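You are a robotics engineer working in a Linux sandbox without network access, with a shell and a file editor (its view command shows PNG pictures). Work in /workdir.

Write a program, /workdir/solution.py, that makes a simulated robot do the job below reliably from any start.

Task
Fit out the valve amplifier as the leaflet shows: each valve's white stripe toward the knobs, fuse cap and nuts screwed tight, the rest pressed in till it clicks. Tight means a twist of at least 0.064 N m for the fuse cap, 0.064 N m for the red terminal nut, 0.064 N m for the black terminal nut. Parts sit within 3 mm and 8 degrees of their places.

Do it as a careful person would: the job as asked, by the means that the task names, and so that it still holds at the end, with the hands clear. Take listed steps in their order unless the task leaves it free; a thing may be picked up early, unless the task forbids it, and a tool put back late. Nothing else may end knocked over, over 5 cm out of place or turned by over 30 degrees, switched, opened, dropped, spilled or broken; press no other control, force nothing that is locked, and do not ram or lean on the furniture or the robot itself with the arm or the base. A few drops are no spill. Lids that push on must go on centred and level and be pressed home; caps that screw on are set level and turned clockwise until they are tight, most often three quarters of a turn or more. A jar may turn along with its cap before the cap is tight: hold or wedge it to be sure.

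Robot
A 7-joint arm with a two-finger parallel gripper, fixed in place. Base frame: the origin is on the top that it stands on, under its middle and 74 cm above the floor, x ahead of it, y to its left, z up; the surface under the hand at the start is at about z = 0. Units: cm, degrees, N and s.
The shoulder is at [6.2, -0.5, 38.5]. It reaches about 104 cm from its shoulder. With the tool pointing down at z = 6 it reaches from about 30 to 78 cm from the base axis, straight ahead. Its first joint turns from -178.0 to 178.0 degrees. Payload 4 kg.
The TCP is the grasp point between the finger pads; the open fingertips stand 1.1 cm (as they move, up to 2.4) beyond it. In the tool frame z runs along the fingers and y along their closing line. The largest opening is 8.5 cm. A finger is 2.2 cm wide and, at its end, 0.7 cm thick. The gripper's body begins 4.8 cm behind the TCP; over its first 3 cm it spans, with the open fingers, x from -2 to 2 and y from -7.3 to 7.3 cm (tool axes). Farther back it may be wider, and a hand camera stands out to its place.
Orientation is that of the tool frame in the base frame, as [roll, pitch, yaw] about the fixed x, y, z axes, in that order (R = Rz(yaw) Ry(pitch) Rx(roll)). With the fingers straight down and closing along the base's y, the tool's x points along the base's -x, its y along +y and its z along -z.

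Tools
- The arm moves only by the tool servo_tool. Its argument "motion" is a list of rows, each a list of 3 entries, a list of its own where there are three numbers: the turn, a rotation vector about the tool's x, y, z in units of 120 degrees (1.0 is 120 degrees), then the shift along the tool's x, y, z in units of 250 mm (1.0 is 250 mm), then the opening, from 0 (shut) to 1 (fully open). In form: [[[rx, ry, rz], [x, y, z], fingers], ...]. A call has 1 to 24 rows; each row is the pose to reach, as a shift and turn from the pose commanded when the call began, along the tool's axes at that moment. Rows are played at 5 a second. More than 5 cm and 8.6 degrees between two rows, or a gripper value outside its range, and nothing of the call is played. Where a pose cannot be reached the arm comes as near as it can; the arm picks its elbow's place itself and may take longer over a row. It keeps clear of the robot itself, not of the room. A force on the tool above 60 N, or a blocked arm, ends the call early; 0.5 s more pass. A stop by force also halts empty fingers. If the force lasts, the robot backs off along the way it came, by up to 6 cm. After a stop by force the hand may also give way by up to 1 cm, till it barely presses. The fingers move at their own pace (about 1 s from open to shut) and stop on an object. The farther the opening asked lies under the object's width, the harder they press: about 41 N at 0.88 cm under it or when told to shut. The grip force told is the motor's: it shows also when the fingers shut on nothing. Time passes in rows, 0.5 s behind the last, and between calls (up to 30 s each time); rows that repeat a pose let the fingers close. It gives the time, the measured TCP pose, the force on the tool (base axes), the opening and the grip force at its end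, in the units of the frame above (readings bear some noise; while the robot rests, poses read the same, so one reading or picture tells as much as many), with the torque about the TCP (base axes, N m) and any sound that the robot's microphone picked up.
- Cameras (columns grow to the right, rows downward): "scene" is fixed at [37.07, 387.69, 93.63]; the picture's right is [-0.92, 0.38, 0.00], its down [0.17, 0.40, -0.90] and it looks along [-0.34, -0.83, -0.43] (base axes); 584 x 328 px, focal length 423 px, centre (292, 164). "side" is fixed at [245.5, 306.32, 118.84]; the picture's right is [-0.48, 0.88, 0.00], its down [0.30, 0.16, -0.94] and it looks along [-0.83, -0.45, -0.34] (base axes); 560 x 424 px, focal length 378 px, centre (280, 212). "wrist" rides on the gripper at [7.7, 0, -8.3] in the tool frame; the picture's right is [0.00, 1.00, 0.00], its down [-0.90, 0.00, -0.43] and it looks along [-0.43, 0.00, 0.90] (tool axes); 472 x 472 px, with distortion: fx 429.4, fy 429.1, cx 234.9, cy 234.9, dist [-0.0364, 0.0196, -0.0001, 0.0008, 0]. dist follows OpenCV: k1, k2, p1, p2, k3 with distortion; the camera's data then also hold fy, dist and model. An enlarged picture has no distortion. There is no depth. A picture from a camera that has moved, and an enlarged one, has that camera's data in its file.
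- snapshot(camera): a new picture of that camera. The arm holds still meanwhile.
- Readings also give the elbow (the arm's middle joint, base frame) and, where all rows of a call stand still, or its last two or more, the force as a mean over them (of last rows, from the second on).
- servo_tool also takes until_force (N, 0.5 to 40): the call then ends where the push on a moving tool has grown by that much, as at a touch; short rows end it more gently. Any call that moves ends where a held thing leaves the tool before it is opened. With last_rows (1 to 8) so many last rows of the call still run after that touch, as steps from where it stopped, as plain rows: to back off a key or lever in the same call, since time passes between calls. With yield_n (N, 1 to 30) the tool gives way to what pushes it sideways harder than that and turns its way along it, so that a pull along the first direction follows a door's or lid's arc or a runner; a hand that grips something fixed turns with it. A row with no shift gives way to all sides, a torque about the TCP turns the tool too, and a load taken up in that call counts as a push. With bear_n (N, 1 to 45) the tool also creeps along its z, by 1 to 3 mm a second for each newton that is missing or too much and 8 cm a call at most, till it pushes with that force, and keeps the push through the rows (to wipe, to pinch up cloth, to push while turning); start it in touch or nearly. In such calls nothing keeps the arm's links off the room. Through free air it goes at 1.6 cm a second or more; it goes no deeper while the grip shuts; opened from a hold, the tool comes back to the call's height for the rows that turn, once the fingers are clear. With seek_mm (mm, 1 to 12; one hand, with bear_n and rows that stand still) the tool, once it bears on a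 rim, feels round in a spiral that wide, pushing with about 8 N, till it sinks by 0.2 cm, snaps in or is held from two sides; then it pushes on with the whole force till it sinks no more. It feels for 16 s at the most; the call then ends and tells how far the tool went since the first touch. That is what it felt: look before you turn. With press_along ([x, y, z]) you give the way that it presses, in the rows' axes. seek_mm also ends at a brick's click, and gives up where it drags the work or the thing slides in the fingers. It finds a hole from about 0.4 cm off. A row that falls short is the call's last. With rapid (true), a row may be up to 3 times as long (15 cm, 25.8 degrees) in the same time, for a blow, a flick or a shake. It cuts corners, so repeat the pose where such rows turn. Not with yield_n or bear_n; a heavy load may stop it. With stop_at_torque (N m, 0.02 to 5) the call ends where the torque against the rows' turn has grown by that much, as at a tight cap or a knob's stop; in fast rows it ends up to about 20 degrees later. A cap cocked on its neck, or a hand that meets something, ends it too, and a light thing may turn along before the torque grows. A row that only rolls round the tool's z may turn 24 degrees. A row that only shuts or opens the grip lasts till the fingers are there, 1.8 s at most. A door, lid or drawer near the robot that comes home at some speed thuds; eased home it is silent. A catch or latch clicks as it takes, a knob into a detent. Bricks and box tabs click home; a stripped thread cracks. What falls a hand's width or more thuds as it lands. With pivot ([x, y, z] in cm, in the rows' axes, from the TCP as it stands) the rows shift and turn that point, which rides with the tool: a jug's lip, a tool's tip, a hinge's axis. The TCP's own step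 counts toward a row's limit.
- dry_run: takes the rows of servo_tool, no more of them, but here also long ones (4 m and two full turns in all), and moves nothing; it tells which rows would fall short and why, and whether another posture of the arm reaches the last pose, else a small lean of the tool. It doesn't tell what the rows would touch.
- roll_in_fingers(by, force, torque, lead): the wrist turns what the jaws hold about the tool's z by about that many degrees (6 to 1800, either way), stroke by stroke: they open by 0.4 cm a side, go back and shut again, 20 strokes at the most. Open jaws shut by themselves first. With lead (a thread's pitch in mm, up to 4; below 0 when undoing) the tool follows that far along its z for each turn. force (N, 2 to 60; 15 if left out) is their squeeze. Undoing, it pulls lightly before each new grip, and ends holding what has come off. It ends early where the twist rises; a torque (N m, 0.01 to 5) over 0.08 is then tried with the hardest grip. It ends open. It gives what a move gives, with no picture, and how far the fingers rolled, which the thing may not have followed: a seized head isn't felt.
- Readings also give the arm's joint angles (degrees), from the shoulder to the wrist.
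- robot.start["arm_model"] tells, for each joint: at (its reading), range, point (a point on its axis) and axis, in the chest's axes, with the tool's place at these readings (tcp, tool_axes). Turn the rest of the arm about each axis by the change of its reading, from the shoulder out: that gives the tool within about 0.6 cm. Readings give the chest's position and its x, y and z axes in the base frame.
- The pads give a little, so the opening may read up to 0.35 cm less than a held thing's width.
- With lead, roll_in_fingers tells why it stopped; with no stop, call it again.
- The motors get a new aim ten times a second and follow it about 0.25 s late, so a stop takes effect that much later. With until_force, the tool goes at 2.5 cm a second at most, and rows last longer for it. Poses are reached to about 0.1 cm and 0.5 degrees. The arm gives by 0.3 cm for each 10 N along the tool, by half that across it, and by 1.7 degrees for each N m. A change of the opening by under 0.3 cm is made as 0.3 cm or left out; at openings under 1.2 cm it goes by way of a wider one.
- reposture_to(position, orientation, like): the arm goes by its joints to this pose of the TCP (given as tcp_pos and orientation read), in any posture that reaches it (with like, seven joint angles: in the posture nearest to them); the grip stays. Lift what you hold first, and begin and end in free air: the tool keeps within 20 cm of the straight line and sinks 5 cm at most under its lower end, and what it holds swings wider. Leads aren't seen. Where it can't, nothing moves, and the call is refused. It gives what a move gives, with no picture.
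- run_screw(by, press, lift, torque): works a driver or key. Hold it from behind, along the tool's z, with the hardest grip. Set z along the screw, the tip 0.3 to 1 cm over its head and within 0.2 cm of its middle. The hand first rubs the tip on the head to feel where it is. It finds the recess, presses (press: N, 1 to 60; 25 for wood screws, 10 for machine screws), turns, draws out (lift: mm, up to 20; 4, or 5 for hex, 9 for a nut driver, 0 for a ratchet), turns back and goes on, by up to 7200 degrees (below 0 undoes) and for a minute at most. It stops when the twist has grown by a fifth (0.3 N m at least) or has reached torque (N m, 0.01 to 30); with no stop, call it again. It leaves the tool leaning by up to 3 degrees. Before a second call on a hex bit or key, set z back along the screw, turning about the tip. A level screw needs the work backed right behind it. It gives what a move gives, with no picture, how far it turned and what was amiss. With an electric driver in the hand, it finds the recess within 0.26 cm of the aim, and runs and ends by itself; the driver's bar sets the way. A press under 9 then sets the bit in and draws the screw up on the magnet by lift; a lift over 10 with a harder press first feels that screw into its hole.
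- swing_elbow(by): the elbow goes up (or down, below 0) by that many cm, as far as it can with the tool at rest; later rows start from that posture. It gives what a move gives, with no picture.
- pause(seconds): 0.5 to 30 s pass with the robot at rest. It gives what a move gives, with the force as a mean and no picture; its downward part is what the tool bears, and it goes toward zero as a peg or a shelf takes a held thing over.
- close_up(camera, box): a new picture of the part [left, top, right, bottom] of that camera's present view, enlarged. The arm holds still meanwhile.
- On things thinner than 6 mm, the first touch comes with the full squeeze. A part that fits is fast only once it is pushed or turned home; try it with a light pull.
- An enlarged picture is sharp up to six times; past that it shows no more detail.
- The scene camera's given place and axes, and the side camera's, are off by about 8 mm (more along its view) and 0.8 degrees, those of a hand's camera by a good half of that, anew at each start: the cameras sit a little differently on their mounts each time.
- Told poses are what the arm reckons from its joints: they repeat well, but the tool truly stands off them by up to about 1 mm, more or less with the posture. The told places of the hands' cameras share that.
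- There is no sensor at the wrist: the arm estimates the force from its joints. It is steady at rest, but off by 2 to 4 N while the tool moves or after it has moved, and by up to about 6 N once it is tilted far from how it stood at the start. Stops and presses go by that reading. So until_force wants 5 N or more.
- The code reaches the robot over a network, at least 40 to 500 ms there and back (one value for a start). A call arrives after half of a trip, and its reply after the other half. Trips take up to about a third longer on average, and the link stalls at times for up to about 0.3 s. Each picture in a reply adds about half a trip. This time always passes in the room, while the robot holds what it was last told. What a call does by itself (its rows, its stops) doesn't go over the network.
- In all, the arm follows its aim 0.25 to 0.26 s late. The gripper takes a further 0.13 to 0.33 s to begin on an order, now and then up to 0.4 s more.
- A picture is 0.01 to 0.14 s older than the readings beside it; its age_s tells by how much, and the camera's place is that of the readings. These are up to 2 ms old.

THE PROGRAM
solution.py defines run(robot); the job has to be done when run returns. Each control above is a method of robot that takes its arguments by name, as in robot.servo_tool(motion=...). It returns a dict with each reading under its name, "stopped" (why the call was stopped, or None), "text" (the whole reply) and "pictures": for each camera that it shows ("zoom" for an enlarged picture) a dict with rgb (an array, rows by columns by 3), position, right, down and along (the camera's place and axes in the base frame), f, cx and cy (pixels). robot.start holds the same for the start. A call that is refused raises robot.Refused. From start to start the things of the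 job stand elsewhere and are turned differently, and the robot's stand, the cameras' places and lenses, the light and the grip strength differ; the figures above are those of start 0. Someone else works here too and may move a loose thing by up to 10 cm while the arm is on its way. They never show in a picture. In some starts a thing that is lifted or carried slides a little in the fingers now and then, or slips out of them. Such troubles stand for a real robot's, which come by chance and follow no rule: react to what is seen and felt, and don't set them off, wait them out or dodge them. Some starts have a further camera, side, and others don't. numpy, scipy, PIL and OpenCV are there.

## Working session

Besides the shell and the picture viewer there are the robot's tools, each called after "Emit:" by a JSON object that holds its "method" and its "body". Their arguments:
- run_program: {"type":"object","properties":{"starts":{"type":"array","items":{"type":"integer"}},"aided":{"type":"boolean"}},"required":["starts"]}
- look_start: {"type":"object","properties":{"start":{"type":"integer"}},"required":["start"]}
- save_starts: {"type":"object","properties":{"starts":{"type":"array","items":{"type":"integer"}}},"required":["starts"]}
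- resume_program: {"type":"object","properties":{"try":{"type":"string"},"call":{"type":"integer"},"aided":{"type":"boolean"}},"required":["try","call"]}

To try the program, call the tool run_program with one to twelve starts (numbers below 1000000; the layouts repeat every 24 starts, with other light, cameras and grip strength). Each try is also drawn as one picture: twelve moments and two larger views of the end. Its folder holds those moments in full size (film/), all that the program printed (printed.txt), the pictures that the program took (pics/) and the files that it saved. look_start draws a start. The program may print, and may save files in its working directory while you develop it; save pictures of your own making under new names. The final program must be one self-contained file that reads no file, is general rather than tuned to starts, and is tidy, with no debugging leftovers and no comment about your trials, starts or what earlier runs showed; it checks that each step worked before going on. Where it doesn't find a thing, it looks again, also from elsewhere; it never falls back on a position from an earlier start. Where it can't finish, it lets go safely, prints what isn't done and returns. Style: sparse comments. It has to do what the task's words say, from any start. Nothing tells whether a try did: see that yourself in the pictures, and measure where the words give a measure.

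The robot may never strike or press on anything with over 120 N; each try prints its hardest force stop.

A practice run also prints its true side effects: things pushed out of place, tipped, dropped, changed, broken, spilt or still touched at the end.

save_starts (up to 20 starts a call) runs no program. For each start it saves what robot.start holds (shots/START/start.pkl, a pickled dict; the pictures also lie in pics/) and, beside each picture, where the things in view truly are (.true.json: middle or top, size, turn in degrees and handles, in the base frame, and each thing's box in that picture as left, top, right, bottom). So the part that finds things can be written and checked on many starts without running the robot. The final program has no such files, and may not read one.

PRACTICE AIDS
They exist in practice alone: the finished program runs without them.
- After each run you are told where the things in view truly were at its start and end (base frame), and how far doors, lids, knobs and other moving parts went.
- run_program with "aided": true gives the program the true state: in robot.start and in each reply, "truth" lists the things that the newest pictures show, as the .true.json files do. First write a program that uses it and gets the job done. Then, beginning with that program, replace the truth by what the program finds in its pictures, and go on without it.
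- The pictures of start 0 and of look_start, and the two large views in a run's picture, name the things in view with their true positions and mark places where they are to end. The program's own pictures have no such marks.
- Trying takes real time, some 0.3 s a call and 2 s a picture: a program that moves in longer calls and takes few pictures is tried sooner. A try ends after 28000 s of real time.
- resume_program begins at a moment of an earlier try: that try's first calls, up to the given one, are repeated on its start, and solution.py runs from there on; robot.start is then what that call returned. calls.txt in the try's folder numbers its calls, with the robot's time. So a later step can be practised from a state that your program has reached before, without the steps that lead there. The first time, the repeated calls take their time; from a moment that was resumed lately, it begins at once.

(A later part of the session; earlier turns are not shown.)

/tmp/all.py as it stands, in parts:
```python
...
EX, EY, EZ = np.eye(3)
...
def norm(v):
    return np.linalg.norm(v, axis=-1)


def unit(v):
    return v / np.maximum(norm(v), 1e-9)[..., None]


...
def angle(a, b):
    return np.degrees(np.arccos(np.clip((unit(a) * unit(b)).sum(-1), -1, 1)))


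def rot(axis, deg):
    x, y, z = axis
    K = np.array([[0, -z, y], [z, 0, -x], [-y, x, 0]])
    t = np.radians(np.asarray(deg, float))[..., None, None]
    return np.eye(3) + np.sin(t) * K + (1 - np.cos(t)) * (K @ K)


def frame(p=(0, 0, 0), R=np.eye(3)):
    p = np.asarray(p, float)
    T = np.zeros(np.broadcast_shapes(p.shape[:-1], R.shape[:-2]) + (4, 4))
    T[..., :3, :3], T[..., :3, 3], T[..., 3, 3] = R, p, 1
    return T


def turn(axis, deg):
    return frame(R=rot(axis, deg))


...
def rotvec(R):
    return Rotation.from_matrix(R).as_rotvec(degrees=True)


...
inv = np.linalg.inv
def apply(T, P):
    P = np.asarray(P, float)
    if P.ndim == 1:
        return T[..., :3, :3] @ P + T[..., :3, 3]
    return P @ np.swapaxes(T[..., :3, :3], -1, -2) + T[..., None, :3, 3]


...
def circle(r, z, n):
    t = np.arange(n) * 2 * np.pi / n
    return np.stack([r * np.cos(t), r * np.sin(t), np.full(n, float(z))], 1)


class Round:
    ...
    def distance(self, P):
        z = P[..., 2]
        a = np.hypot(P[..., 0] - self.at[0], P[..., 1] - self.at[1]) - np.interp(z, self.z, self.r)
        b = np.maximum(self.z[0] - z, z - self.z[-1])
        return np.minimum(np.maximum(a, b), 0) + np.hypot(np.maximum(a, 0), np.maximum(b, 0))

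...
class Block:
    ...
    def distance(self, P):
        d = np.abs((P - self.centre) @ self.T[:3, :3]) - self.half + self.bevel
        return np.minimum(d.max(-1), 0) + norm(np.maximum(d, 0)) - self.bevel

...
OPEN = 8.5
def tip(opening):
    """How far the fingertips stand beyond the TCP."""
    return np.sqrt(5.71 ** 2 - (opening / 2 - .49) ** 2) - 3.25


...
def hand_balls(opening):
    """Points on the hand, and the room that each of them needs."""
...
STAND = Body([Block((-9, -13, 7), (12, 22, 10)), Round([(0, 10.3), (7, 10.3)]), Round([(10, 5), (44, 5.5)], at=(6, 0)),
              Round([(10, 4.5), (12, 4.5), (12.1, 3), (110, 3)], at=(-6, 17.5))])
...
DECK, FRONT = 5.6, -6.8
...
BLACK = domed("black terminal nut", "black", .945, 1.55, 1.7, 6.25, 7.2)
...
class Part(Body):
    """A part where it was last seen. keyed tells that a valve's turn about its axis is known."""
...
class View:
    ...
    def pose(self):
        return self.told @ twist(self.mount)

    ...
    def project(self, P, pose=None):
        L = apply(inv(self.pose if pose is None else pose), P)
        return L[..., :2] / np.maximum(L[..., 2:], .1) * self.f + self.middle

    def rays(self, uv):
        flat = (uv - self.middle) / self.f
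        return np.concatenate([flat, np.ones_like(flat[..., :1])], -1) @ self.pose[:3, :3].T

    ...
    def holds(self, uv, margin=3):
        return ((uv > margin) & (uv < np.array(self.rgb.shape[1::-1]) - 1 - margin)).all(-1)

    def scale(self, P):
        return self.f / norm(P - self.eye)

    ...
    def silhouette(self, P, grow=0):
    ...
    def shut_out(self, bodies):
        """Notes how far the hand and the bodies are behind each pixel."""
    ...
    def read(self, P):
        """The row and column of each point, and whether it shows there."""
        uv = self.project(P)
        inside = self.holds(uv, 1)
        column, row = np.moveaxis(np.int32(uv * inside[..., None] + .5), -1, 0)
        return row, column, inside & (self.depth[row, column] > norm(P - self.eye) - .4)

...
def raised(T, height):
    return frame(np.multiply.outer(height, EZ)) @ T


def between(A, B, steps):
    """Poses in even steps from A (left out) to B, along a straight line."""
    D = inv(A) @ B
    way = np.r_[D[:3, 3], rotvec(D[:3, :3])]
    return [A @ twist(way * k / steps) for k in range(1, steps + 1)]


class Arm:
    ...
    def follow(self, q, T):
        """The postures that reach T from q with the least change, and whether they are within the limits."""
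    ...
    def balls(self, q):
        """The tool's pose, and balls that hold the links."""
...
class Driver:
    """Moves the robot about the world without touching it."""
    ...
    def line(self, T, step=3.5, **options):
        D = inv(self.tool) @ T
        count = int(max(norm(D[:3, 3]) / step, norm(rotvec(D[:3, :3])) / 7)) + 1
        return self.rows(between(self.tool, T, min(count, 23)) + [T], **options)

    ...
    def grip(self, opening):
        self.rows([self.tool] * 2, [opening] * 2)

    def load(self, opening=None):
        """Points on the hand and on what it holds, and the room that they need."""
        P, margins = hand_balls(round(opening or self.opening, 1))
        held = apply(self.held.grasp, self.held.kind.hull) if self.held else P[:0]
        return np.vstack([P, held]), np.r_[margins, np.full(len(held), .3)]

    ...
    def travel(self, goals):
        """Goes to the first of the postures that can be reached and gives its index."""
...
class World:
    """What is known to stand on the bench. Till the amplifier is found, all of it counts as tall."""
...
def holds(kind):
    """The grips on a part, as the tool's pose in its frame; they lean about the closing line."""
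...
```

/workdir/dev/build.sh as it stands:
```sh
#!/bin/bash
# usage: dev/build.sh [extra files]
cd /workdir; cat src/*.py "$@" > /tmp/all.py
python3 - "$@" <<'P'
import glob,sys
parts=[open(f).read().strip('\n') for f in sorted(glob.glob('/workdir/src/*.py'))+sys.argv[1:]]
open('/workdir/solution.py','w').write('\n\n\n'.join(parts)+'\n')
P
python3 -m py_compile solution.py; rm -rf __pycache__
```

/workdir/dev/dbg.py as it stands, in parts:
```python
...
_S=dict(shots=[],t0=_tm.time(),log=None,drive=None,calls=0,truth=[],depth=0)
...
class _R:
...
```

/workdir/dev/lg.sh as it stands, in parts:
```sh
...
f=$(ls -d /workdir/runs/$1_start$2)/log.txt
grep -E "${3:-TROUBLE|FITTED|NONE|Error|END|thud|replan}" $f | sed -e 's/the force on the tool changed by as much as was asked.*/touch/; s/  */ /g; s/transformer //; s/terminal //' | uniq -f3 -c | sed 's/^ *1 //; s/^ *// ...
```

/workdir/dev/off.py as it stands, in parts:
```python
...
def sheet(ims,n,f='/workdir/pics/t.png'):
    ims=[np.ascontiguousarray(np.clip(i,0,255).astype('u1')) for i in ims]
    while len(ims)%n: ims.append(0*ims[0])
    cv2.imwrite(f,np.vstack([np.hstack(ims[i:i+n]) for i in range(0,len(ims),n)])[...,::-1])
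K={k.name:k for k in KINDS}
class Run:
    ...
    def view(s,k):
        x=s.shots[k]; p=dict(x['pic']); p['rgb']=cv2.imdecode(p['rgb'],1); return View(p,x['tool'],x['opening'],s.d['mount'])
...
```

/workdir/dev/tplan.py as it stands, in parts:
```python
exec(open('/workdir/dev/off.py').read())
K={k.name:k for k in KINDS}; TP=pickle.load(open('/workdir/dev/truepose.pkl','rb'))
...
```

```bash
cd /workdir; awk '/STEP large knob/{f=1} /STEP small valve/{f=0} f' runs/023_start7/log.txt | grep -v -E "refit" | sed -e 's/the force on the tool changed by as much as was asked.*/touch/; s/  */ /g; s/stops so far[^N]*N//' | cut -c1-165 | head -48; sed -n 245p runs/023_start0/log.txt | cut -c90-500
```

```text
[1476 c766 p93] STEP large knob (-3.3, -6.8)
[1486 c773 p95] EXAMINE large knob [ 1.37 -37.65 0.89] score 0.86 err [ 0.07 0.05 -0.01] tilt 0.0 0 yaw 0.0 137.0 False
[1486 c773 p95] plan 3.6 goal [29.32 -4.83 5.89] 0 hold [-0.6 0. 2.84] lean 18/17 open 2.2 2.2
[1503 c787 p96] took w 3.4 3.38
[1504 c787 p96] REFUSED reposture_to it found no way there; nothing moved
[1515 c792 p97] inhand share 0.98 d [-0.11 0.02 0.07] ang -0.67 err [-0.01 0.05 -0.08] tilt 0.0 0 yaw -104.5 33.0
[1516 c793 p98] amp shift [-0.01 -0.04 0.02]
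[1518 c795 p98] servo_tool {'until_force': 7} [29.62, -5.39, 8.78] F [-0.2, 1.9, 4.1] w 3.4 stopped in row 5: touch
[1518 c795 p98] felt in [ 0.02 -0.02 -0.01] F [-0.2 1.9 4.1] 
[1522 c796 p98] servo_tool {'until_force': 35} [29.63, -5.39, 8.18] F [0.5, 0.6, 2.6] w 3.36 heard: snap  stopped in row 9: the force on the tool passed its limit at
[1522 c796 p98] TROUBLE stopped in row 9: the force on the tool passed its limit at 60 N (the readings are from after the stop); the commanded pose is now the measur
[1524 c797 p98] servo_tool {} [29.6, -5.34, 17.15] F [0.4, 2.0, 0.9] w 3.36 heard: pop 
[1524 c798 p99] inhand share 0.96 d [-0.25 0.01 -0.35] ang -0.4 err [-0. -0.04 -0.51] tilt 0.4 0 yaw -104.0 36.0
[1524 c798 p99] replan None
[1524 c798 p99] replan None
[1528 c799 p99] servo_tool {'until_force': 6} [29.62, -5.4, 8.27] F [0.0, 0.9, 3.5] w 3.36  stopped in row 11: touch
[1530 c800 p99] servo_tool {} [29.62, -5.39, 8.27] F [0.0, 1.3, 2.4] w 4.55 
[1530 c801 p99] servo_tool {} [29.55, -5.36, 16.3] F [-0.8, 1.2, 2.6] w 4.55 
[1530 c801 p99] STEP large knob (-3.3, -6.8)
[1531 c802 p99] servo_tool {} [29.55, -5.37, 16.27] F [-0.9, 0.9, 2.5] w 8.51 
[1535 c803 p99] reposture_to {} [29.28, -8.27, 20.01] F [-0.2, 2.7, 1.5] w 8.51 
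[1539 c805 p100] reposture_to {} [30.2, -12.95, 17.74] F [0.3, 1.5, 0.1] w 8.51 
[1541 c806 p101] EXAMINE large knob [29.29 -4.85 6.53] score 0.56 err [-0.01 0.05 -0.27] tilt 0.0 0 yaw -104.0 36.0 False
[1541 c806 p101] plan 2.3 goal [29.32 -4.83 5.89] 0 hold [0.34 0. 2.9 ] lean 10/9 open 2.2 2.2
[1542 c807 p101] servo_tool {} [30.21, -12.97, 17.74] F [0.9, 0.6, 1.6] w 5.63 
[1545 c808 p101] reposture_to {} [29.53, -4.93, 16.4] F [-1.0, 2.3, 1.4] w 5.63 
[1547 c809 p101] servo_tool {'until_force': 10} [29.64, -4.94, 10.38] F [-0.3, 1.5, 0.2] w 5.63 
[1548 c811 p102] servo_tool {} [29.81, -4.97, 10.4] F [-0.5, 1.2, 0.7] w 5.63 
[1549 c812 p102] servo_tool {} [29.89, -4.89, 10.52] F [-1.4, 0.3, 0.5] w 5.63 
[1549 c813 p102] servo_tool {} [29.69, -4.9, 10.41] F [-0.1, 2.7, 2.3] w 5.63 
[1550 c814 p102] servo_tool {'until_force': 10} [29.79, -4.97, 8.6] F [-0.7, 1.6, 1.0] w 5.63 
[1550 c815 p102] servo_tool {} [29.79, -4.97, 8.61] F [-0.6, 1.6, 1.2] w 5.63 
[1551 c816 p102] servo_tool {} [29.72, -4.87, 8.6] F [0.4, 1.7, 1.1] w 5.63 
[1551 c817 p102] servo_tool {} [29.82, -4.86, 8.54] F [1.1, 2.2, 0.6] w 5.63 
[1553 c818 p102] servo_tool {} [29.8, -4.94, 8.55] F [-0.7, 0.0, 1.1] w 3.31 
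[1554 c819 p102] servo_tool {} [29.77, -4.84, 16.44] F [-0.7, 0.8, 0.8] w 3.31 
[1554 c819 p102] took w 3.31 3.38
[1555 c820 p102] reposture_to {} [29.63, -4.95, 16.41] F [-0.4, 0.6, 0.9] w 3.31 
[1557 c821 p102] servo_tool {'until_force': 10} [29.63, -4.88, 11.88] F [-1.2, 1.6, 1.3] w 3.31 
[1558 c822 p103] inhand share 0.95 d [ 0.04 0.03 -0.1 ] ang -1.02 err [ 0.11 0. -0.18] tilt 0.9 1 yaw -104.5 34.0
[1558 c823 p104] amp shift [ 0.04 0.02 -0.01]
[1559 c824 p104] servo_tool {} [29.7, -4.95, 10.21] F [-0.9, 0.6, 1.6] w 3.31 
[1560 c825 p104] servo_tool {} [29.77, -4.85, 10.35] F [-0.2, 0.0, 0.9] w 3.31 
[1561 c826 p104] servo_tool {} [29.66, -4.9, 10.22] F [-0.7, 0.5, 1.5] w 3.31 
[1563 c827 p104] servo_tool {'until_force': 7} [29.78, -4.94, 8.7] F [1.3, 0.2, 0.6] w 3.31 
[1563 c827 p104] felt in [ 0.07 -0.04 -0.04] F [1.3 0.2 0.6] 
[1567 c828 p104] servo_tool {'until_force': 35} [29.77, -4.96, 8.09] F [0.8, 0.0, 1.8] w 3.29 heard: snap  stopped in row 8: touch
[1568 c829 p104] servo_tool {} [29.77, -4.96, 8.09] F [-0.2, 1.2, 0.6] w 4.6 
f reach, approached as far as the arm can: row 8 (row 8: the arm would meet the robot's body; short by 0.
```

```bash
cd /workdir; awk '/STEP small knob/{f=1} /STEP small valve/{f=0} f' runs/023_start7/log.txt | grep -E "plan |felt|force'|bear_n|TROUBLE|FITTED|inhand|pop" | sed -e 's/the force on the tool changed by as much as was asked.*/touch/; s/  */ /g; s/stops so far[^N]*N//' | cut -c13-135 | head -34; echo; awk '/STEP small valve/{f=1} f' runs/023_start7/log.txt | grep -E "STEP|plan |felt|bear_n|TROUBLE|FITTED|inhand|pop" | sed -e 's/  */ /g; s/stops so far[^N]*N//' | cut -c13-145 | head -34
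```

```text
107] plan 3.2 goal [24.87 -9.29 5.89] 0 hold [0.39 0. 3.23] lean 10/9 open 2.2 2.2
107] servo_tool {'until_force': 10} [34.58, -29.4, 4.85] F [-0.5, 1.6, 1.6] w 4.6 
108] servo_tool {'until_force': 10} [34.68, -29.38, 3.17] F [-0.2, 0.7, 2.7] w 4.6 
108] servo_tool {'until_force': 10} [25.17, -9.43, 12.18] F [-0.3, 1.1, 0.6] w 2.39 
109] inhand share 0.96 d [-0.01 0.02 0.02] ang -0.43 err [ 0.04 0.01 -0.03] tilt 0.1 1 yaw 44.9 -30.0
110] servo_tool {'until_force': 7} [25.29, -9.5, 10.09] F [1.0, 0.4, 0.4] w 2.39  stopped in row 3: touch
110] servo_tool {'bear_n': 10} [25.35, -9.5, 9.21] F [-1.7, -0.9, 4.2] w 2.39 the tool went since the first touch: [0.01, 0
110] felt in [0.04 0.02 0.05] F [-1.7 -0.9 4.2] 
110] servo_tool {'until_force': 35} [25.29, -9.49, 8.16] F [1.1, -1.0, 3.3] w 2.39 heard: snap  stopped in row 10: the forc
110] TROUBLE stopped in row 10: the force on the tool passed its limit at 65 N (the readings are from after the stop); the 
110] servo_tool {} [25.36, -9.5, 17.15] F [-0.8, 0.2, 1.5] w 2.39 heard: pop 
111] inhand share 0.98 d [ 0.09 0.01 -0.87] ang 0.17 err [ 0.03 0.02 -0.97] tilt 0.9 0 yaw 44.4 -30.0
111] replan None
111] replan None
111] servo_tool {'until_force': 6} [25.32, -9.49, 8.18] F [-0.6, 0.7, -1.7] w 2.39 heard: snap  stopped in row 11: touch
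113] plan 3.1 goal [24.87 -9.29 5.89] 0 hold [-0.35 0. 2.99] lean 10/9 open 2.2 2.2
113] servo_tool {'until_force': 10} [25.08, -9.44, 10.71] F [-0.4, 0.0, 3.2] w 4.65 
114] servo_tool {'until_force': 10} [25.05, -9.39, 8.73] F [0.3, 1.2, 1.3] w 4.65 
114] servo_tool {} [25.1, -9.45, 16.53] F [0.3, 1.7, 0.6] w 2.39 heard: pop 
114] servo_tool {'until_force': 10} [25.16, -9.38, 11.9] F [-0.3, 1.2, 1.3] w 2.39 
115] inhand share 0.99 d [ 0.04 0.01 -0.05] ang -0.09 err [-0.15 0.1 -0.11] tilt 0.0 0 yaw 44.9 -29.0
116] servo_tool {'until_force': 7} [25.16, -9.41, 9.86] F [-0.5, 0.9, 1.5] w 2.39  stopped in row 3: touch
116] servo_tool {'bear_n': 10} [25.1, -9.45, 8.86] F [0.2, 1.1, 2.9] w 2.39 the tool went since the first touch: [-0.03, -0
116] felt in [-0.1 0.02 -0.05] F [0.2 1.1 2.9] 
116] servo_tool {'until_force': 35} [25.12, -9.43, 8.17] F [0.6, 2.3, -5.2] w 2.39 heard: snap  stopped in row 9: the force
116] TROUBLE stopped in row 9: the force on the tool passed its limit at 60 N (the readings are from after the stop); the c
116] servo_tool {} [25.07, -9.38, 17.13] F [-1.1, 1.0, 0.4] w 2.39 heard: pop 
117] inhand share 0.96 d [-0.1 0.01 -0.6 ] ang -0.27 err [-0.04 0.12 -0.67] tilt 0.6 0 yaw 45.4 -29.0
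117] replan None
117] replan None
117] servo_tool {'until_force': 6} [25.15, -9.45, 8.26] F [0.2, -0.9, 3.7] w 2.39  stopped in row 11: touch
119] plan 3.1 goal [24.87 -9.29 5.89] 0 hold [0.62 0. 2.92] lean 18/17 open 2.2 2.2
119] servo_tool {'until_force': 10} [25.28, -9.71, 10.61] F [0.4, 0.7, 2.2] w 4.6 
120] servo_tool {'until_force': 10} [25.48, -9.8, 8.66] F [0.0, 1.0, 2.2] w 4.6 

123] STEP small valve (-13.2, -0.4)
125] plan 25.3 goal [48.67 38.98 -0. ] 0 hold [2.52 0. 3.32] lean 27/70 open 2.2 2.2
125] plan 9.2 goal [ 15.1 -33.96 1.52] 91 hold [1.93 0. 2.4 ] lean 18/0 open 0.6 2.2
127] inhand share 0.87 d [-0.26 0.01 0.35] ang -0.98 err [ 0.14 -0.03 0.01] tilt 91.0 91 yaw -152.9 29.0
127] replan 0.01
128] inhand share 0.87 d [-0.03 -0.01 -0.04] ang 0.03 err [-0.02 0.13 -0.36] tilt 91.0 90 yaw -153.0 30.0
128] STEP small valve (-13.2, -0.4)
130] plan 5.7 goal [48.67 38.98 -0. ] 0 hold [1.46 0. 6.06] lean 11/80 open 2.2 2.2
132] inhand share 0.79 d [-0.19 0. -0.04] ang 0.41 err [-0.04 0.17 0. ] tilt 0.2 1 yaw 72.3 -162.0
132] STEP small valve (-13.2, -0.4)
p136] plan 0.7 goal [40.84 -2.33 5.94] 0 hold [-0. 0. 6.68] lean 0/0 open 2.2 2.2
p138] inhand share 0.72 d [ 1.19 0.01 -1.26] ang -22.75 err [-0.02 -0.02 -0.06] tilt 0.2 1 yaw -134.6 -135.0
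p138] replan None
p138] TROUBLE the part slid in the fingers
p139] inhand share 0.75 d [0.03 0.01 0.4 ] ang -2.61 err [ 0.48 -0.23 1.37] tilt 22.8 1 yaw -133.3 -135.0
p139] replan 0.45
p140] inhand share 0.76 d [-0.03 0. 0.09] ang -1.96 err [-0. -0.03 1.15] tilt 0.4 26 yaw -179.7 -178.0
p140] STEP small valve (-13.2, -0.4)
p145] plan 5.6 goal [48.67 38.98 -0. ] 0 hold [1.46 0. 6.06] lean 11/80 open 2.2 2.2
p147] inhand share 0.77 d [-0.26 -0.01 -0.04] ang 2.05 err [-0.02 0.12 0.07] tilt 0.3 2 yaw 71.9 -62.0
p147] STEP small valve (-13.2, -0.4)
p151] plan 0.6 goal [40.84 -2.33 5.94] 0 hold [-0. 0. 6.68] lean 0/0 open 2.2 2.2
p153] inhand share 0.73 d [-0.17 0.02 0.11] ang 1.47 err [-0.01 -0.01 -0.05] tilt 0.3 0 yaw -135.0 -135.0
p154] felt in [-0.03 -0.03 0.07] F [1. 0. 3.4] 
p155] FITTED small valve True dz -0.08 err [-0.06 0.07 0.04] tilt 0.0 0 yaw -134.9 -135.0
p155] STEP small valve (13.2, -0.4)
p157] plan 5.3 goal [48.67 38.98 -0. ] 0 hold [1.46 0. 6.06] lean 11/80 open 2.2 2.2
p159] inhand share 0.79 d [-0.3 0.02 0.01] ang 1.51 err [-0.1 0.06 0.19] tilt 0.2 1 yaw 71.8 -124.0
p159] STEP small valve (13.2, -0.4)
p162] plan 1.3 goal [ 22.21 -21.04 5.94] 0 hold [-0. 0. 6.68] lean 0/0 open 2.2 2.2
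p164] inhand share 0.71 d [ 0. 0.02 -0.09] ang -0.26 err [0.01 0.06 0.02] tilt 0.1 0 yaw -135.0 -135.0
p165] felt in [-0.01 0.01 0.05] F [-0.8 1.5 1.8] 
p166] FITTED small valve True dz -0.08 err [0.01 0.06 0.04] tilt 0.0 0 yaw -134.9 -135.0
p166] STEP valve shield (-13.2, -0.4)
```

```bash
cd /workdir; export OMP_NUM_THREADS=1 OPENBLAS_NUM_THREADS=1; ls runs/023_start0 | grep ck | tail -3; cat > /tmp/x.py <<'E'
RESUME=('023_start0',699)
def run(robot):
    _S['R']=_R(robot); d=Driver(_S['R'],World()); w=d.world
    shots=_pk.load(open('/workdir/runs/023_start0/data.pkl','rb'))['shots']
    d.line(raised(d.tool,12)); q=shots[108]['q']
    hi=d.arm.follow(q[None],raised(shots[108]['tool'],5))[0]; hi=d.arm.follow(hi,raised(shots[108]['tool'],10))[0]
    d.grip(2.0); d.travel(hi); d.line(shots[108]['tool'])
    goal=w.amp.pose@frame((13.8,FRONT,6.25)); out=[]; rng=np.random.default_rng(0); H=[h for h in holds(BLACK)]
    for n in range(20000):
        h=H[rng.integers(len(H))]; T=frame([*rng.uniform(-1.5,1.5,2),0])@goal@turn(EZ,rng.uniform(0,360))@h.tool
        if norm(rotvec(T[:3,:3].T@d.tool[:3,:3]))>50: continue
        qq=d.q[None]
        for P in between(d.tool,T,4): qq,good=d.arm.follow(qq,P)
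        if not good[0]: continue
        wd=rng.choice([1.9,2.6]); c=STAND.distance(apply(T,hand_balls(wd)[0])).min()
        if not -.3<c<2.9: continue
        D=inv(d.tool)@T
        r=robot.dry_run(motion=[[(rotvec(D[:3,:3])/120).tolist(),(D[:3,3]/25).tolist(),float(wd/OPEN)]])
        out.append((T,qq[0],wd,c,r['text']))
        if len(out)==1: print({k:str(v)[:60] for k,v in r.items() if k!='text'})
        if len(out)>=250: break
    _pk.dump(out,open('out.pkl','wb'))
    r=robot.swing_elbow(by=-3); print(r['text'][-300:]); print(d.q, r['joint angles'])
E
ls runs/023_start0/ck0699 && dev/build.sh dev/dbg.py /tmp/x.py
```

```text
ck0664
ck0702
ck0757ls: cannot access 'runs/023_start0/ck0699': No such file or directory
```

```bash
cd /workdir; export OMP_NUM_THREADS=1 OPENBLAS_NUM_THREADS=1; sed -i "s/'023_start0',699/'023_start0',702/" /tmp/x.py; dev/build.sh dev/dbg.py /tmp/x.py; grep -E "STEP black" -A14 runs/023_start0/log.txt | grep -E "plan|inhand|amp|free" | cut -c1-140 | head -5
```

```text
[1268 c670 p100]  plan 5.5 goal [ 13.76 -13.38   6.22] 0 hold [-0.93  0.    3.02] lean 24/24 open 2.2 2.2
[1303 c690 p102]   inhand share 0.92 d [-0.13  0.    0.18] ang -11.13 err [-0.   -0.03 -0.12] tilt 0.2 0 yaw -105.0 116.0
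[1304 c691 p102]  replan None
[1305 c692 p103]   inhand share 0.96 d [-0.03 -0.    0.05] ang -1.52 err [-0.18  0.03 -0.13] tilt 11.2 0 yaw -105.3 116.0
[1305 c692 p103]  replan 0.41
```

Emit:
{"method": "run_program", "body": {"starts": [0]}}

```text
start 0: the program ran to its end; ended at 104 s after 259 calls; force stops 0; side effects: none; picture: runs/027_start0/film.png
truly, at the start (base frame, cm): fuse middle [47.1, 5.5, 1.6], turned -135.0 degrees; transformer cover middle [15.4, -35.3, 2.9], turned -49.0 degrees; small valve middle [62.5, 18.8, 1.4], turned -2.0 degrees; small valve middle [73.5, 5.9, 1.4], turned -126.0 degrees; valve shield middle [19.7, 8.4, 2.1], turned 17.0 degrees; valve shield middle [35.9, 18.4, 2.1], turned 38.0 degrees; medium valve middle [49.9, -6.9, 1.8], turned -84.0 degrees; large valve middle [65.5, 12.7, 5.9], turned 139.0 degrees; large valve middle [51.8, 19.7, 2.0], turned -84.0 degrees; valve holder middle [54.5, 7.8, 0.8], turned -135.0 degrees; leaflet middle [47.6, -27.8, 13.3], turned -135.0 degrees; thumb wheel middle [68.9, 13.8, 0.4], turned -135.0 degrees; amplifier chassis middle [28.3, -8.5, 5.3], turned -135.0 degrees; tailpiece middle [70.9, 19.9, 0.6], turned -135.0 degrees
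truly, at the end (base frame, cm): transformer cover middle [15.4, -35.3, 2.9], turned -49.0 degrees; capacitor middle [6.2, -17.4, 1.8], turned -60.0 degrees; capacitor middle [13.9, -25.9, 1.8], turned -114.0 degrees; small valve middle [73.5, 5.9, 1.4], turned -126.0 degrees; valve shield middle [19.7, 8.4, 2.1], turned 17.0 degrees; valve shield middle [35.9, 18.4, 2.1], turned 38.0 degrees; large valve middle [65.5, 12.7, 5.9], turned 139.0 degrees; large valve middle [51.8, 19.7, 2.0], turned -84.0 degrees; amplifier chassis middle [28.3, -8.5, 5.3], turned -135.0 degrees; leaflet middle [47.6, -27.8, 13.3], turned -135.0 degrees
{'stopped': 'None', 'every row is in reach': '', 'pictures': '{}'}
.9, 150.3]
contact_force: [-0.8, -0.5, -1.0]
ft_torque: [0.09, -0.19, 0.13]
opening: 1.99
grip_force: 0.1
joint angles: [-75.7, 46.9, -41.6, 137.3, -129.6, -44.0, -40.5]
elbow: [12.82, -29.69, 67.49]
chest position: [-0.01, 0.01, 38.49]
chest axes: [[1.0, 0.0, 0.0], [0.0, 1.0, 0.0], [0.0, 0.0, 1.0]]
[ -64.2   41.1  -24.7  137.7 -141.7  -34.9  -25.5] [-75.7, 46.9, -41.6, 137.3, -129.6, -44.0, -40.5]
```

```bash
cd /workdir; export OMP_NUM_THREADS=1 OPENBLAS_NUM_THREADS=1; cat > /tmp/a.py <<'E'
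exec(open('/workdir/dev/off.py').read())
import collections,re
o=pickle.load(open('runs/027_start0/out.pkl','rb'))
print(collections.Counter(re.sub(r'[-\d.]+','#',x[4])[:230] for x in o).most_common(4))
c=np.array([x[3] for x in o]); bad=np.array(['in reach' not in x[4] for x in o])
for a in np.arange(-.3,2.9,.3): m=(c>=a)&(c<a+.3); print('%.1f %d/%d'%(a,bad[m].sum(),m.sum()),end=' | ')
print()
for x in sorted([x for x in o if 'in reach' not in x[4]],key=lambda x:-x[3])[:10]:
    P=hand_balls(x[2])[0]; W=apply(x[0],P); k=STAND.distance(W).argmin(); print(round(x[3],2),x[2],P[k],W[k],x[1].round(),x[4][30:90].replace('\n',' '))
E
python3 /tmp/a.py
```

```text
[('every row is in reach', 213), ("would fall short: row # (row #: the arm would meet the robot's body; short by # cm and # degrees; no clear posture reaches the last pose from here; it does with the tool turned by [#, #, #] degrees about the base axes)", 31), ("would fall short: row # (row #: the arm would meet the robot's body; short by # cm and # degrees; another posture of the arm reaches the last pose)", 4), ("would fall short: row # (row #: the arm would meet the robot's body; short by # cm and # degrees; no clear posture reaches the last pose from here)", 2)]
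-0.3 28/30 | 0.0 9/32 | 0.3 0/37 | 0.6 0/37 | 0.9 0/40 | 1.2 0/28 | 1.5 0/16 | 1.8 0/17 | 2.1 0/7 | 2.4 0/6 | 2.7 0/0 | 
0.1 2.6 [ 1.1 -1.3  2.4] [ 10.81 -13.1    7.6 ] [ -87.   49.  -20.  131. -160.  -34.  -29.] : the arm would meet the robot's body; short by 0.4 cm and 5
0.1 2.6 [ 1.1 -1.3  2.4] [ 11.08 -13.1    8.14] [ -58.   70.  -21.  108. -154.  -71.  -19.] : the arm would meet the robot's body; short by 1.0 cm and 1
0.07 1.9 [ 1.1  -1.73  2.44] [ 12.07 -12.45   8.25] [ -66.   70.  -21.  105. -161.  -71.  -19.] : the arm would meet the robot's body; short by 1.5 cm and 1
0.05 1.9 [1.1  0.95 2.44] [ 12.05 -12.97   7.34] [ -47.   50.  -20.  138. -126.  -36.  -28.] : the arm would meet the robot's body; short by 0.3 cm and 3
0.04 2.6 [1.1 1.3 2.4] [ 12.04 -12.92   7.6 ] [ -51.   50.  -21.  136. -129.  -37.  -26.] : the arm would meet the robot's body; short by 0.3 cm and 2
0.03 2.6 [1.1 1.3 2.4] [ 11.8  -12.31   6.97] [ -43.   51.  -18.  139. -122.  -34.  -31.] : the arm would meet the robot's body; short by 1.0 cm and 8
0.02 2.6 [ 1.35 -2.44  0.57] [ 12.02 -12.51   9.58] [ -79.   54.  -23.  126. -161.  -42.  -28.] : the arm would meet the robot's body; short by 1.8 cm and 2
0.01 2.6 [1.1  2.08 2.4 ] [ 12.01 -10.92   7.96] [ -38.   60.  -23.  128. -135.  -53.  -25.] : the arm would meet the robot's body; short by 0.4 cm and 4
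0.0 1.9 [1.1  0.95 2.44] [ 12.   -11.16   7.05] [ -42.   55.  -22.  134. -131.  -43.  -29.] : the arm would meet the robot's body; short by 0.5 cm and 4
-0.0 1.9 [1.1  1.73 2.44] [ 12.   -10.95   7.93] [ -38.   60.  -24.  128. -135.  -53.  -26.] : the arm would meet the robot's body; short by 0.5 cm and 5
```

```bash
cd /workdir; export OMP_NUM_THREADS=1 OPENBLAS_NUM_THREADS=1
cat > src/64_grip.py <<'E'
# ---------------------------------------------------------------- how a part sits in the fingers

def edge_pixels(view):
    """The edges in a picture that aren't the hand's, and the direction of each as one of eight."""
    view.shut_out([])
    soft = cv2.GaussianBlur(view.soft, (0, 0), 1.2)
    dx, dy = (np.int16(100 * cv2.Sobel(soft, -1, *order)) for order in ((1, 0), (0, 1)))
    rows, columns = np.nonzero((cv2.Canny(dx, dy, 35, 70, L2gradient=True) > 0) & (view.depth > 0))
    doubled = ((dx[rows, columns] + 1j * dy[rows, columns]) ** 2).sum(1)
    return np.stack([columns, rows], 1), np.int32(np.round(np.angle(doubled) * 4 / np.pi)) % 8


class Imprint:
    """The edges that a part shows when it has just been gripped, as points on it."""

    def __init__(self, part, view):
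        uv, ways = edge_pixels(view)
        k = np.nonzero(view.silhouette(apply(part.pose, part.kind.hull), .15 * view.scale(part.middle))[uv[:, 1], uv[:, 0]])[0]
        k = k[::len(k) // 400 + 1]
        depths = norm(part.middle - view.eye) + np.arange(-7, 7, .05)
        P = view.eye + unit(view.rays(uv[k]))[:, None] * depths[:, None]
        gap = np.maximum(part.distance(P, .3), 0)
        on = gap.min(1) < .15
        self.points, self.ways = apply(inv(part.pose), P[np.arange(len(P)), gap.argmin(1)][on]), ways[k][on]

    def find(self, pose, view):
        """The part's pose, of those that a slide between the pads allows, and how much better it shows there."""
        uv, ways = edge_pixels(view)
        gaps = np.ones((8, *view.depth.shape), np.uint8)
        for spread in (-1, 0, 1):
            gaps[(ways + spread) % 8, uv[:, 1], uv[:, 0]] = 0
        gaps = np.array([cv2.distanceTransform(gap, cv2.DIST_L2, 3) for gap in gaps])
        pivot = view.tool @ frame(EZ * (tip(view.opening) - 1))

        def slid(x):
            return pivot @ frame(x * [1, 0, 1], rot(EY, 15 * x[..., 1])) @ inv(pivot) @ pose

        def scores(x, blur, stride=1):
            row, column, shows = view.read(apply(slid(x), self.points[::stride]))
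            met = np.where(shows, np.exp(-(gaps[self.ways[::stride], row, column] / blur) ** 2), .15)
            return met.sum(-1) / (met.shape[-1] + 1) - .02 * norm(x)

        def polish(x, steps):
            for step in steps:
                tries = x + step * cube
                score = scores(tries, max(1.5, step * px))
                x = tries[score.argmax()]
            return score.max(), x

        px, cube = view.scale(pivot[:3, 3]), np.array(list(product((0, -1, 1), repeat=3)))
        grid = np.array(list(product(np.linspace(-1.8, 1.8, 19), repeat=3)))
        seeds = [*grid[np.argsort(-scores(grid, .15 * px, 2))[:30]], np.zeros(3)]
        best, x = max((polish(seed, np.repeat([.12, .06, .03, .015], 3)) for seed in seeds), key=lambda found: found[0])
        still = polish(np.zeros(3), [.04, .02, .02])[0]
        self.last = x, best, still
        return slid(x), best - still
E
cat > /tmp/a.py <<'E'
exec(open('/workdir/dev/off.py').read())
for r,pairs in (('023_start7',[(97,99),(109,111),(115,117),(138,139),(139,140),(138,140),(127,128)]),('023_start0',[(102,103)])):
  R=Run(r)
  for a,b in pairs:
    A,B=R.view(a),R.view(b); n,g=R.shots[a]['held']; p=Part(K[n],A.tool@g); t=time.time()
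    I=Imprint(p,A); T,gain=I.find(B.tool@g,B); print(n,a,b,len(I.points),I.last[0]*[1,15,1],np.array(I.last[1:]),'%.1fs'%(time.time()-t))
E
python3 /tmp/a.py
```

```text
large knob 97 99 333 [  1.86 -11.4    2.22] [0.13 0.04] 1.1s
small knob 109 111 322 [ 1.38 14.7   2.28] [0.23 0.04] 0.9s
small knob 115 117 336 [ 1.81 10.73  2.16] [0.15 0.04] 1.0s
small valve 138 139 372 [-0.03  0.07 -0.03] [0.47 0.46] 1.2s
small valve 139 140 357 [ 0.21 28.5  -1.05] [0.08 0.  ] 1.0s
small valve 138 140 372 [-0.32 23.1  -1.26] [0.08 0.03] 1.2s
small valve 127 128 383 [ -1.5  -17.02  -0.42] [0.07 0.02] 1.1s
black terminal nut 102 103 393 [0.   0.38 0.04] [0.41 0.41] 1.2s
```

```bash
cd /workdir; export OMP_NUM_THREADS=1 OPENBLAS_NUM_THREADS=1; cat > /tmp/a.py <<'E'
exec(open('/workdir/dev/off.py').read())
R=Run('023_start7'); ims=[]
for a,b in [(109,111),(127,128),(138,140)]:
    A,B=R.view(a),R.view(b); n,g=R.shots[a]['held']; p=Part(K[n],A.tool@g); I=Imprint(p,A)
    for v in (A,B):
        im=v.rgb.copy(); uv,_=edge_pixels(v); im[uv[:,1],uv[:,0]]=(0,255,0)
        for u in v.project(apply(v.tool@g,I.points)): cv2.circle(im,tuple(np.int32(u)),1,(255,0,0),-1)
        ims.append(cv2.resize(im,(380,380),interpolation=cv2.INTER_AREA))
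sheet(ims[::2]+ims[1::2],3)
E
python3 /tmp/a.py
```

```text
(no output)
```

View /workdir/pics/t.png

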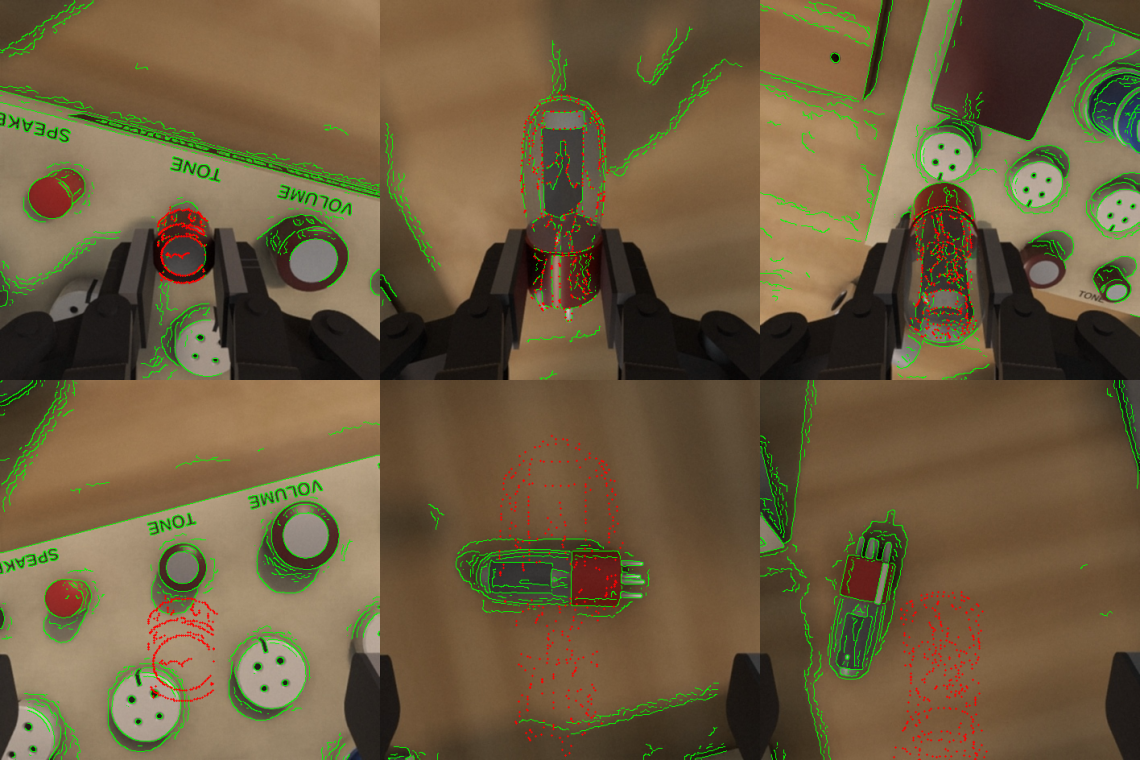

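```bash
cd /workdir; export OMP_NUM_THREADS=1 OPENBLAS_NUM_THREADS=1; cat > /tmp/a.py <<'E'
import sys
src=open('/workdir/dev/off.py').read(); exec(src)
for lo,hi in ((35,70),(60,120),(90,180)):
 exec(open('src/64_grip.py').read().replace('35, 70','%d, %d'%(lo,hi))); print(lo)
 for r,pairs in (('023_start7',[(97,99),(109,111),(115,117),(138,139),(139,140),(138,140),(127,128)]),('023_start0',[(102,103)])):
  R=Run(r)
  for a,b in pairs:
    A,B=R.view(a-1),R.view(b-1); n,g=R.shots[a-1]['held']
    if a==139: g=R.shots[137]['held'][1]
    p=Part(K[n],A.tool@g); t=time.time()
    I=Imprint(p,A); T,gain=I.find(B.tool@g,B); print(' ',n[:11],a,b,len(I.points),I.last[0]*[1,15,1],np.array(I.last[1:]))
E
python3 /tmp/a.py
```

```text
35
  large knob 97 99 394 [-0.15  0.22 -0.4 ] [0.48 0.16]
  small knob 109 111 373 [ 0.09  0.75 -0.9 ] [0.57 0.11]
  small knob 115 117 381 [-0.13 -0.15 -0.57] [0.51 0.14]
  small valve 138 139 367 [-0.01 -0.15  0.02] [0.61 0.6 ]
  small valve 139 140 377 [-0.03  0.3  -0.02] [0.48 0.48]
  small valve 138 140 367 [-0.03  0.07 -0.03] [0.47 0.46]
  small valve 127 128 383 [-0.06 -0.82  0.02] [0.69 0.69]
  black termi 102 103 387 [-0.14  1.8   0.2 ] [0.45 0.42]
60
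  large knob 97 99 356 [-0.06  0.67 -0.5 ] [0.5  0.12]
  small knob 109 111 353 [ 0.09  0.83 -0.9 ] [0.6  0.09]
  small knob 115 117 395 [-0.13 -0.45 -0.56] [0.67 0.14]
  small valve 138 139 332 [-0.01  0.    0.03] [0.64 0.63]
  small valve 139 140 352 [-0.04  0.   -0.02] [0.56 0.56]
  small valve 138 140 332 [-0.01  0.   -0.05] [0.48 0.47]
  small valve 127 128 359 [-0.    0.52 -0.06] [0.7  0.69]
  black termi 102 103 327 [-0.03  0.3   0.04] [0.53 0.52]
90
  large knob 97 99 322 [-0.06  0.67 -0.5 ] [0.58 0.07]
  small knob 109 111 396 [ 0.1   0.83 -0.91] [0.63 0.08]
  small knob 115 117 328 [-0.08  0.07 -0.62] [0.74 0.09]
  small valve 138 139 391 [ 0.   -0.15  0.  ] [0.68 0.67]
  small valve 139 140 318 [-0.04  0.15 -0.02] [0.68 0.68]
  small valve 138 140 391 [-0.02  0.07 -0.03] [0.6 0.6]
  small valve 127 128 357 [ 0.02  0.9  -0.08] [0.71 0.69]
  black termi 102 103 313 [-0.03  0.    0.05] [0.6  0.58]
```

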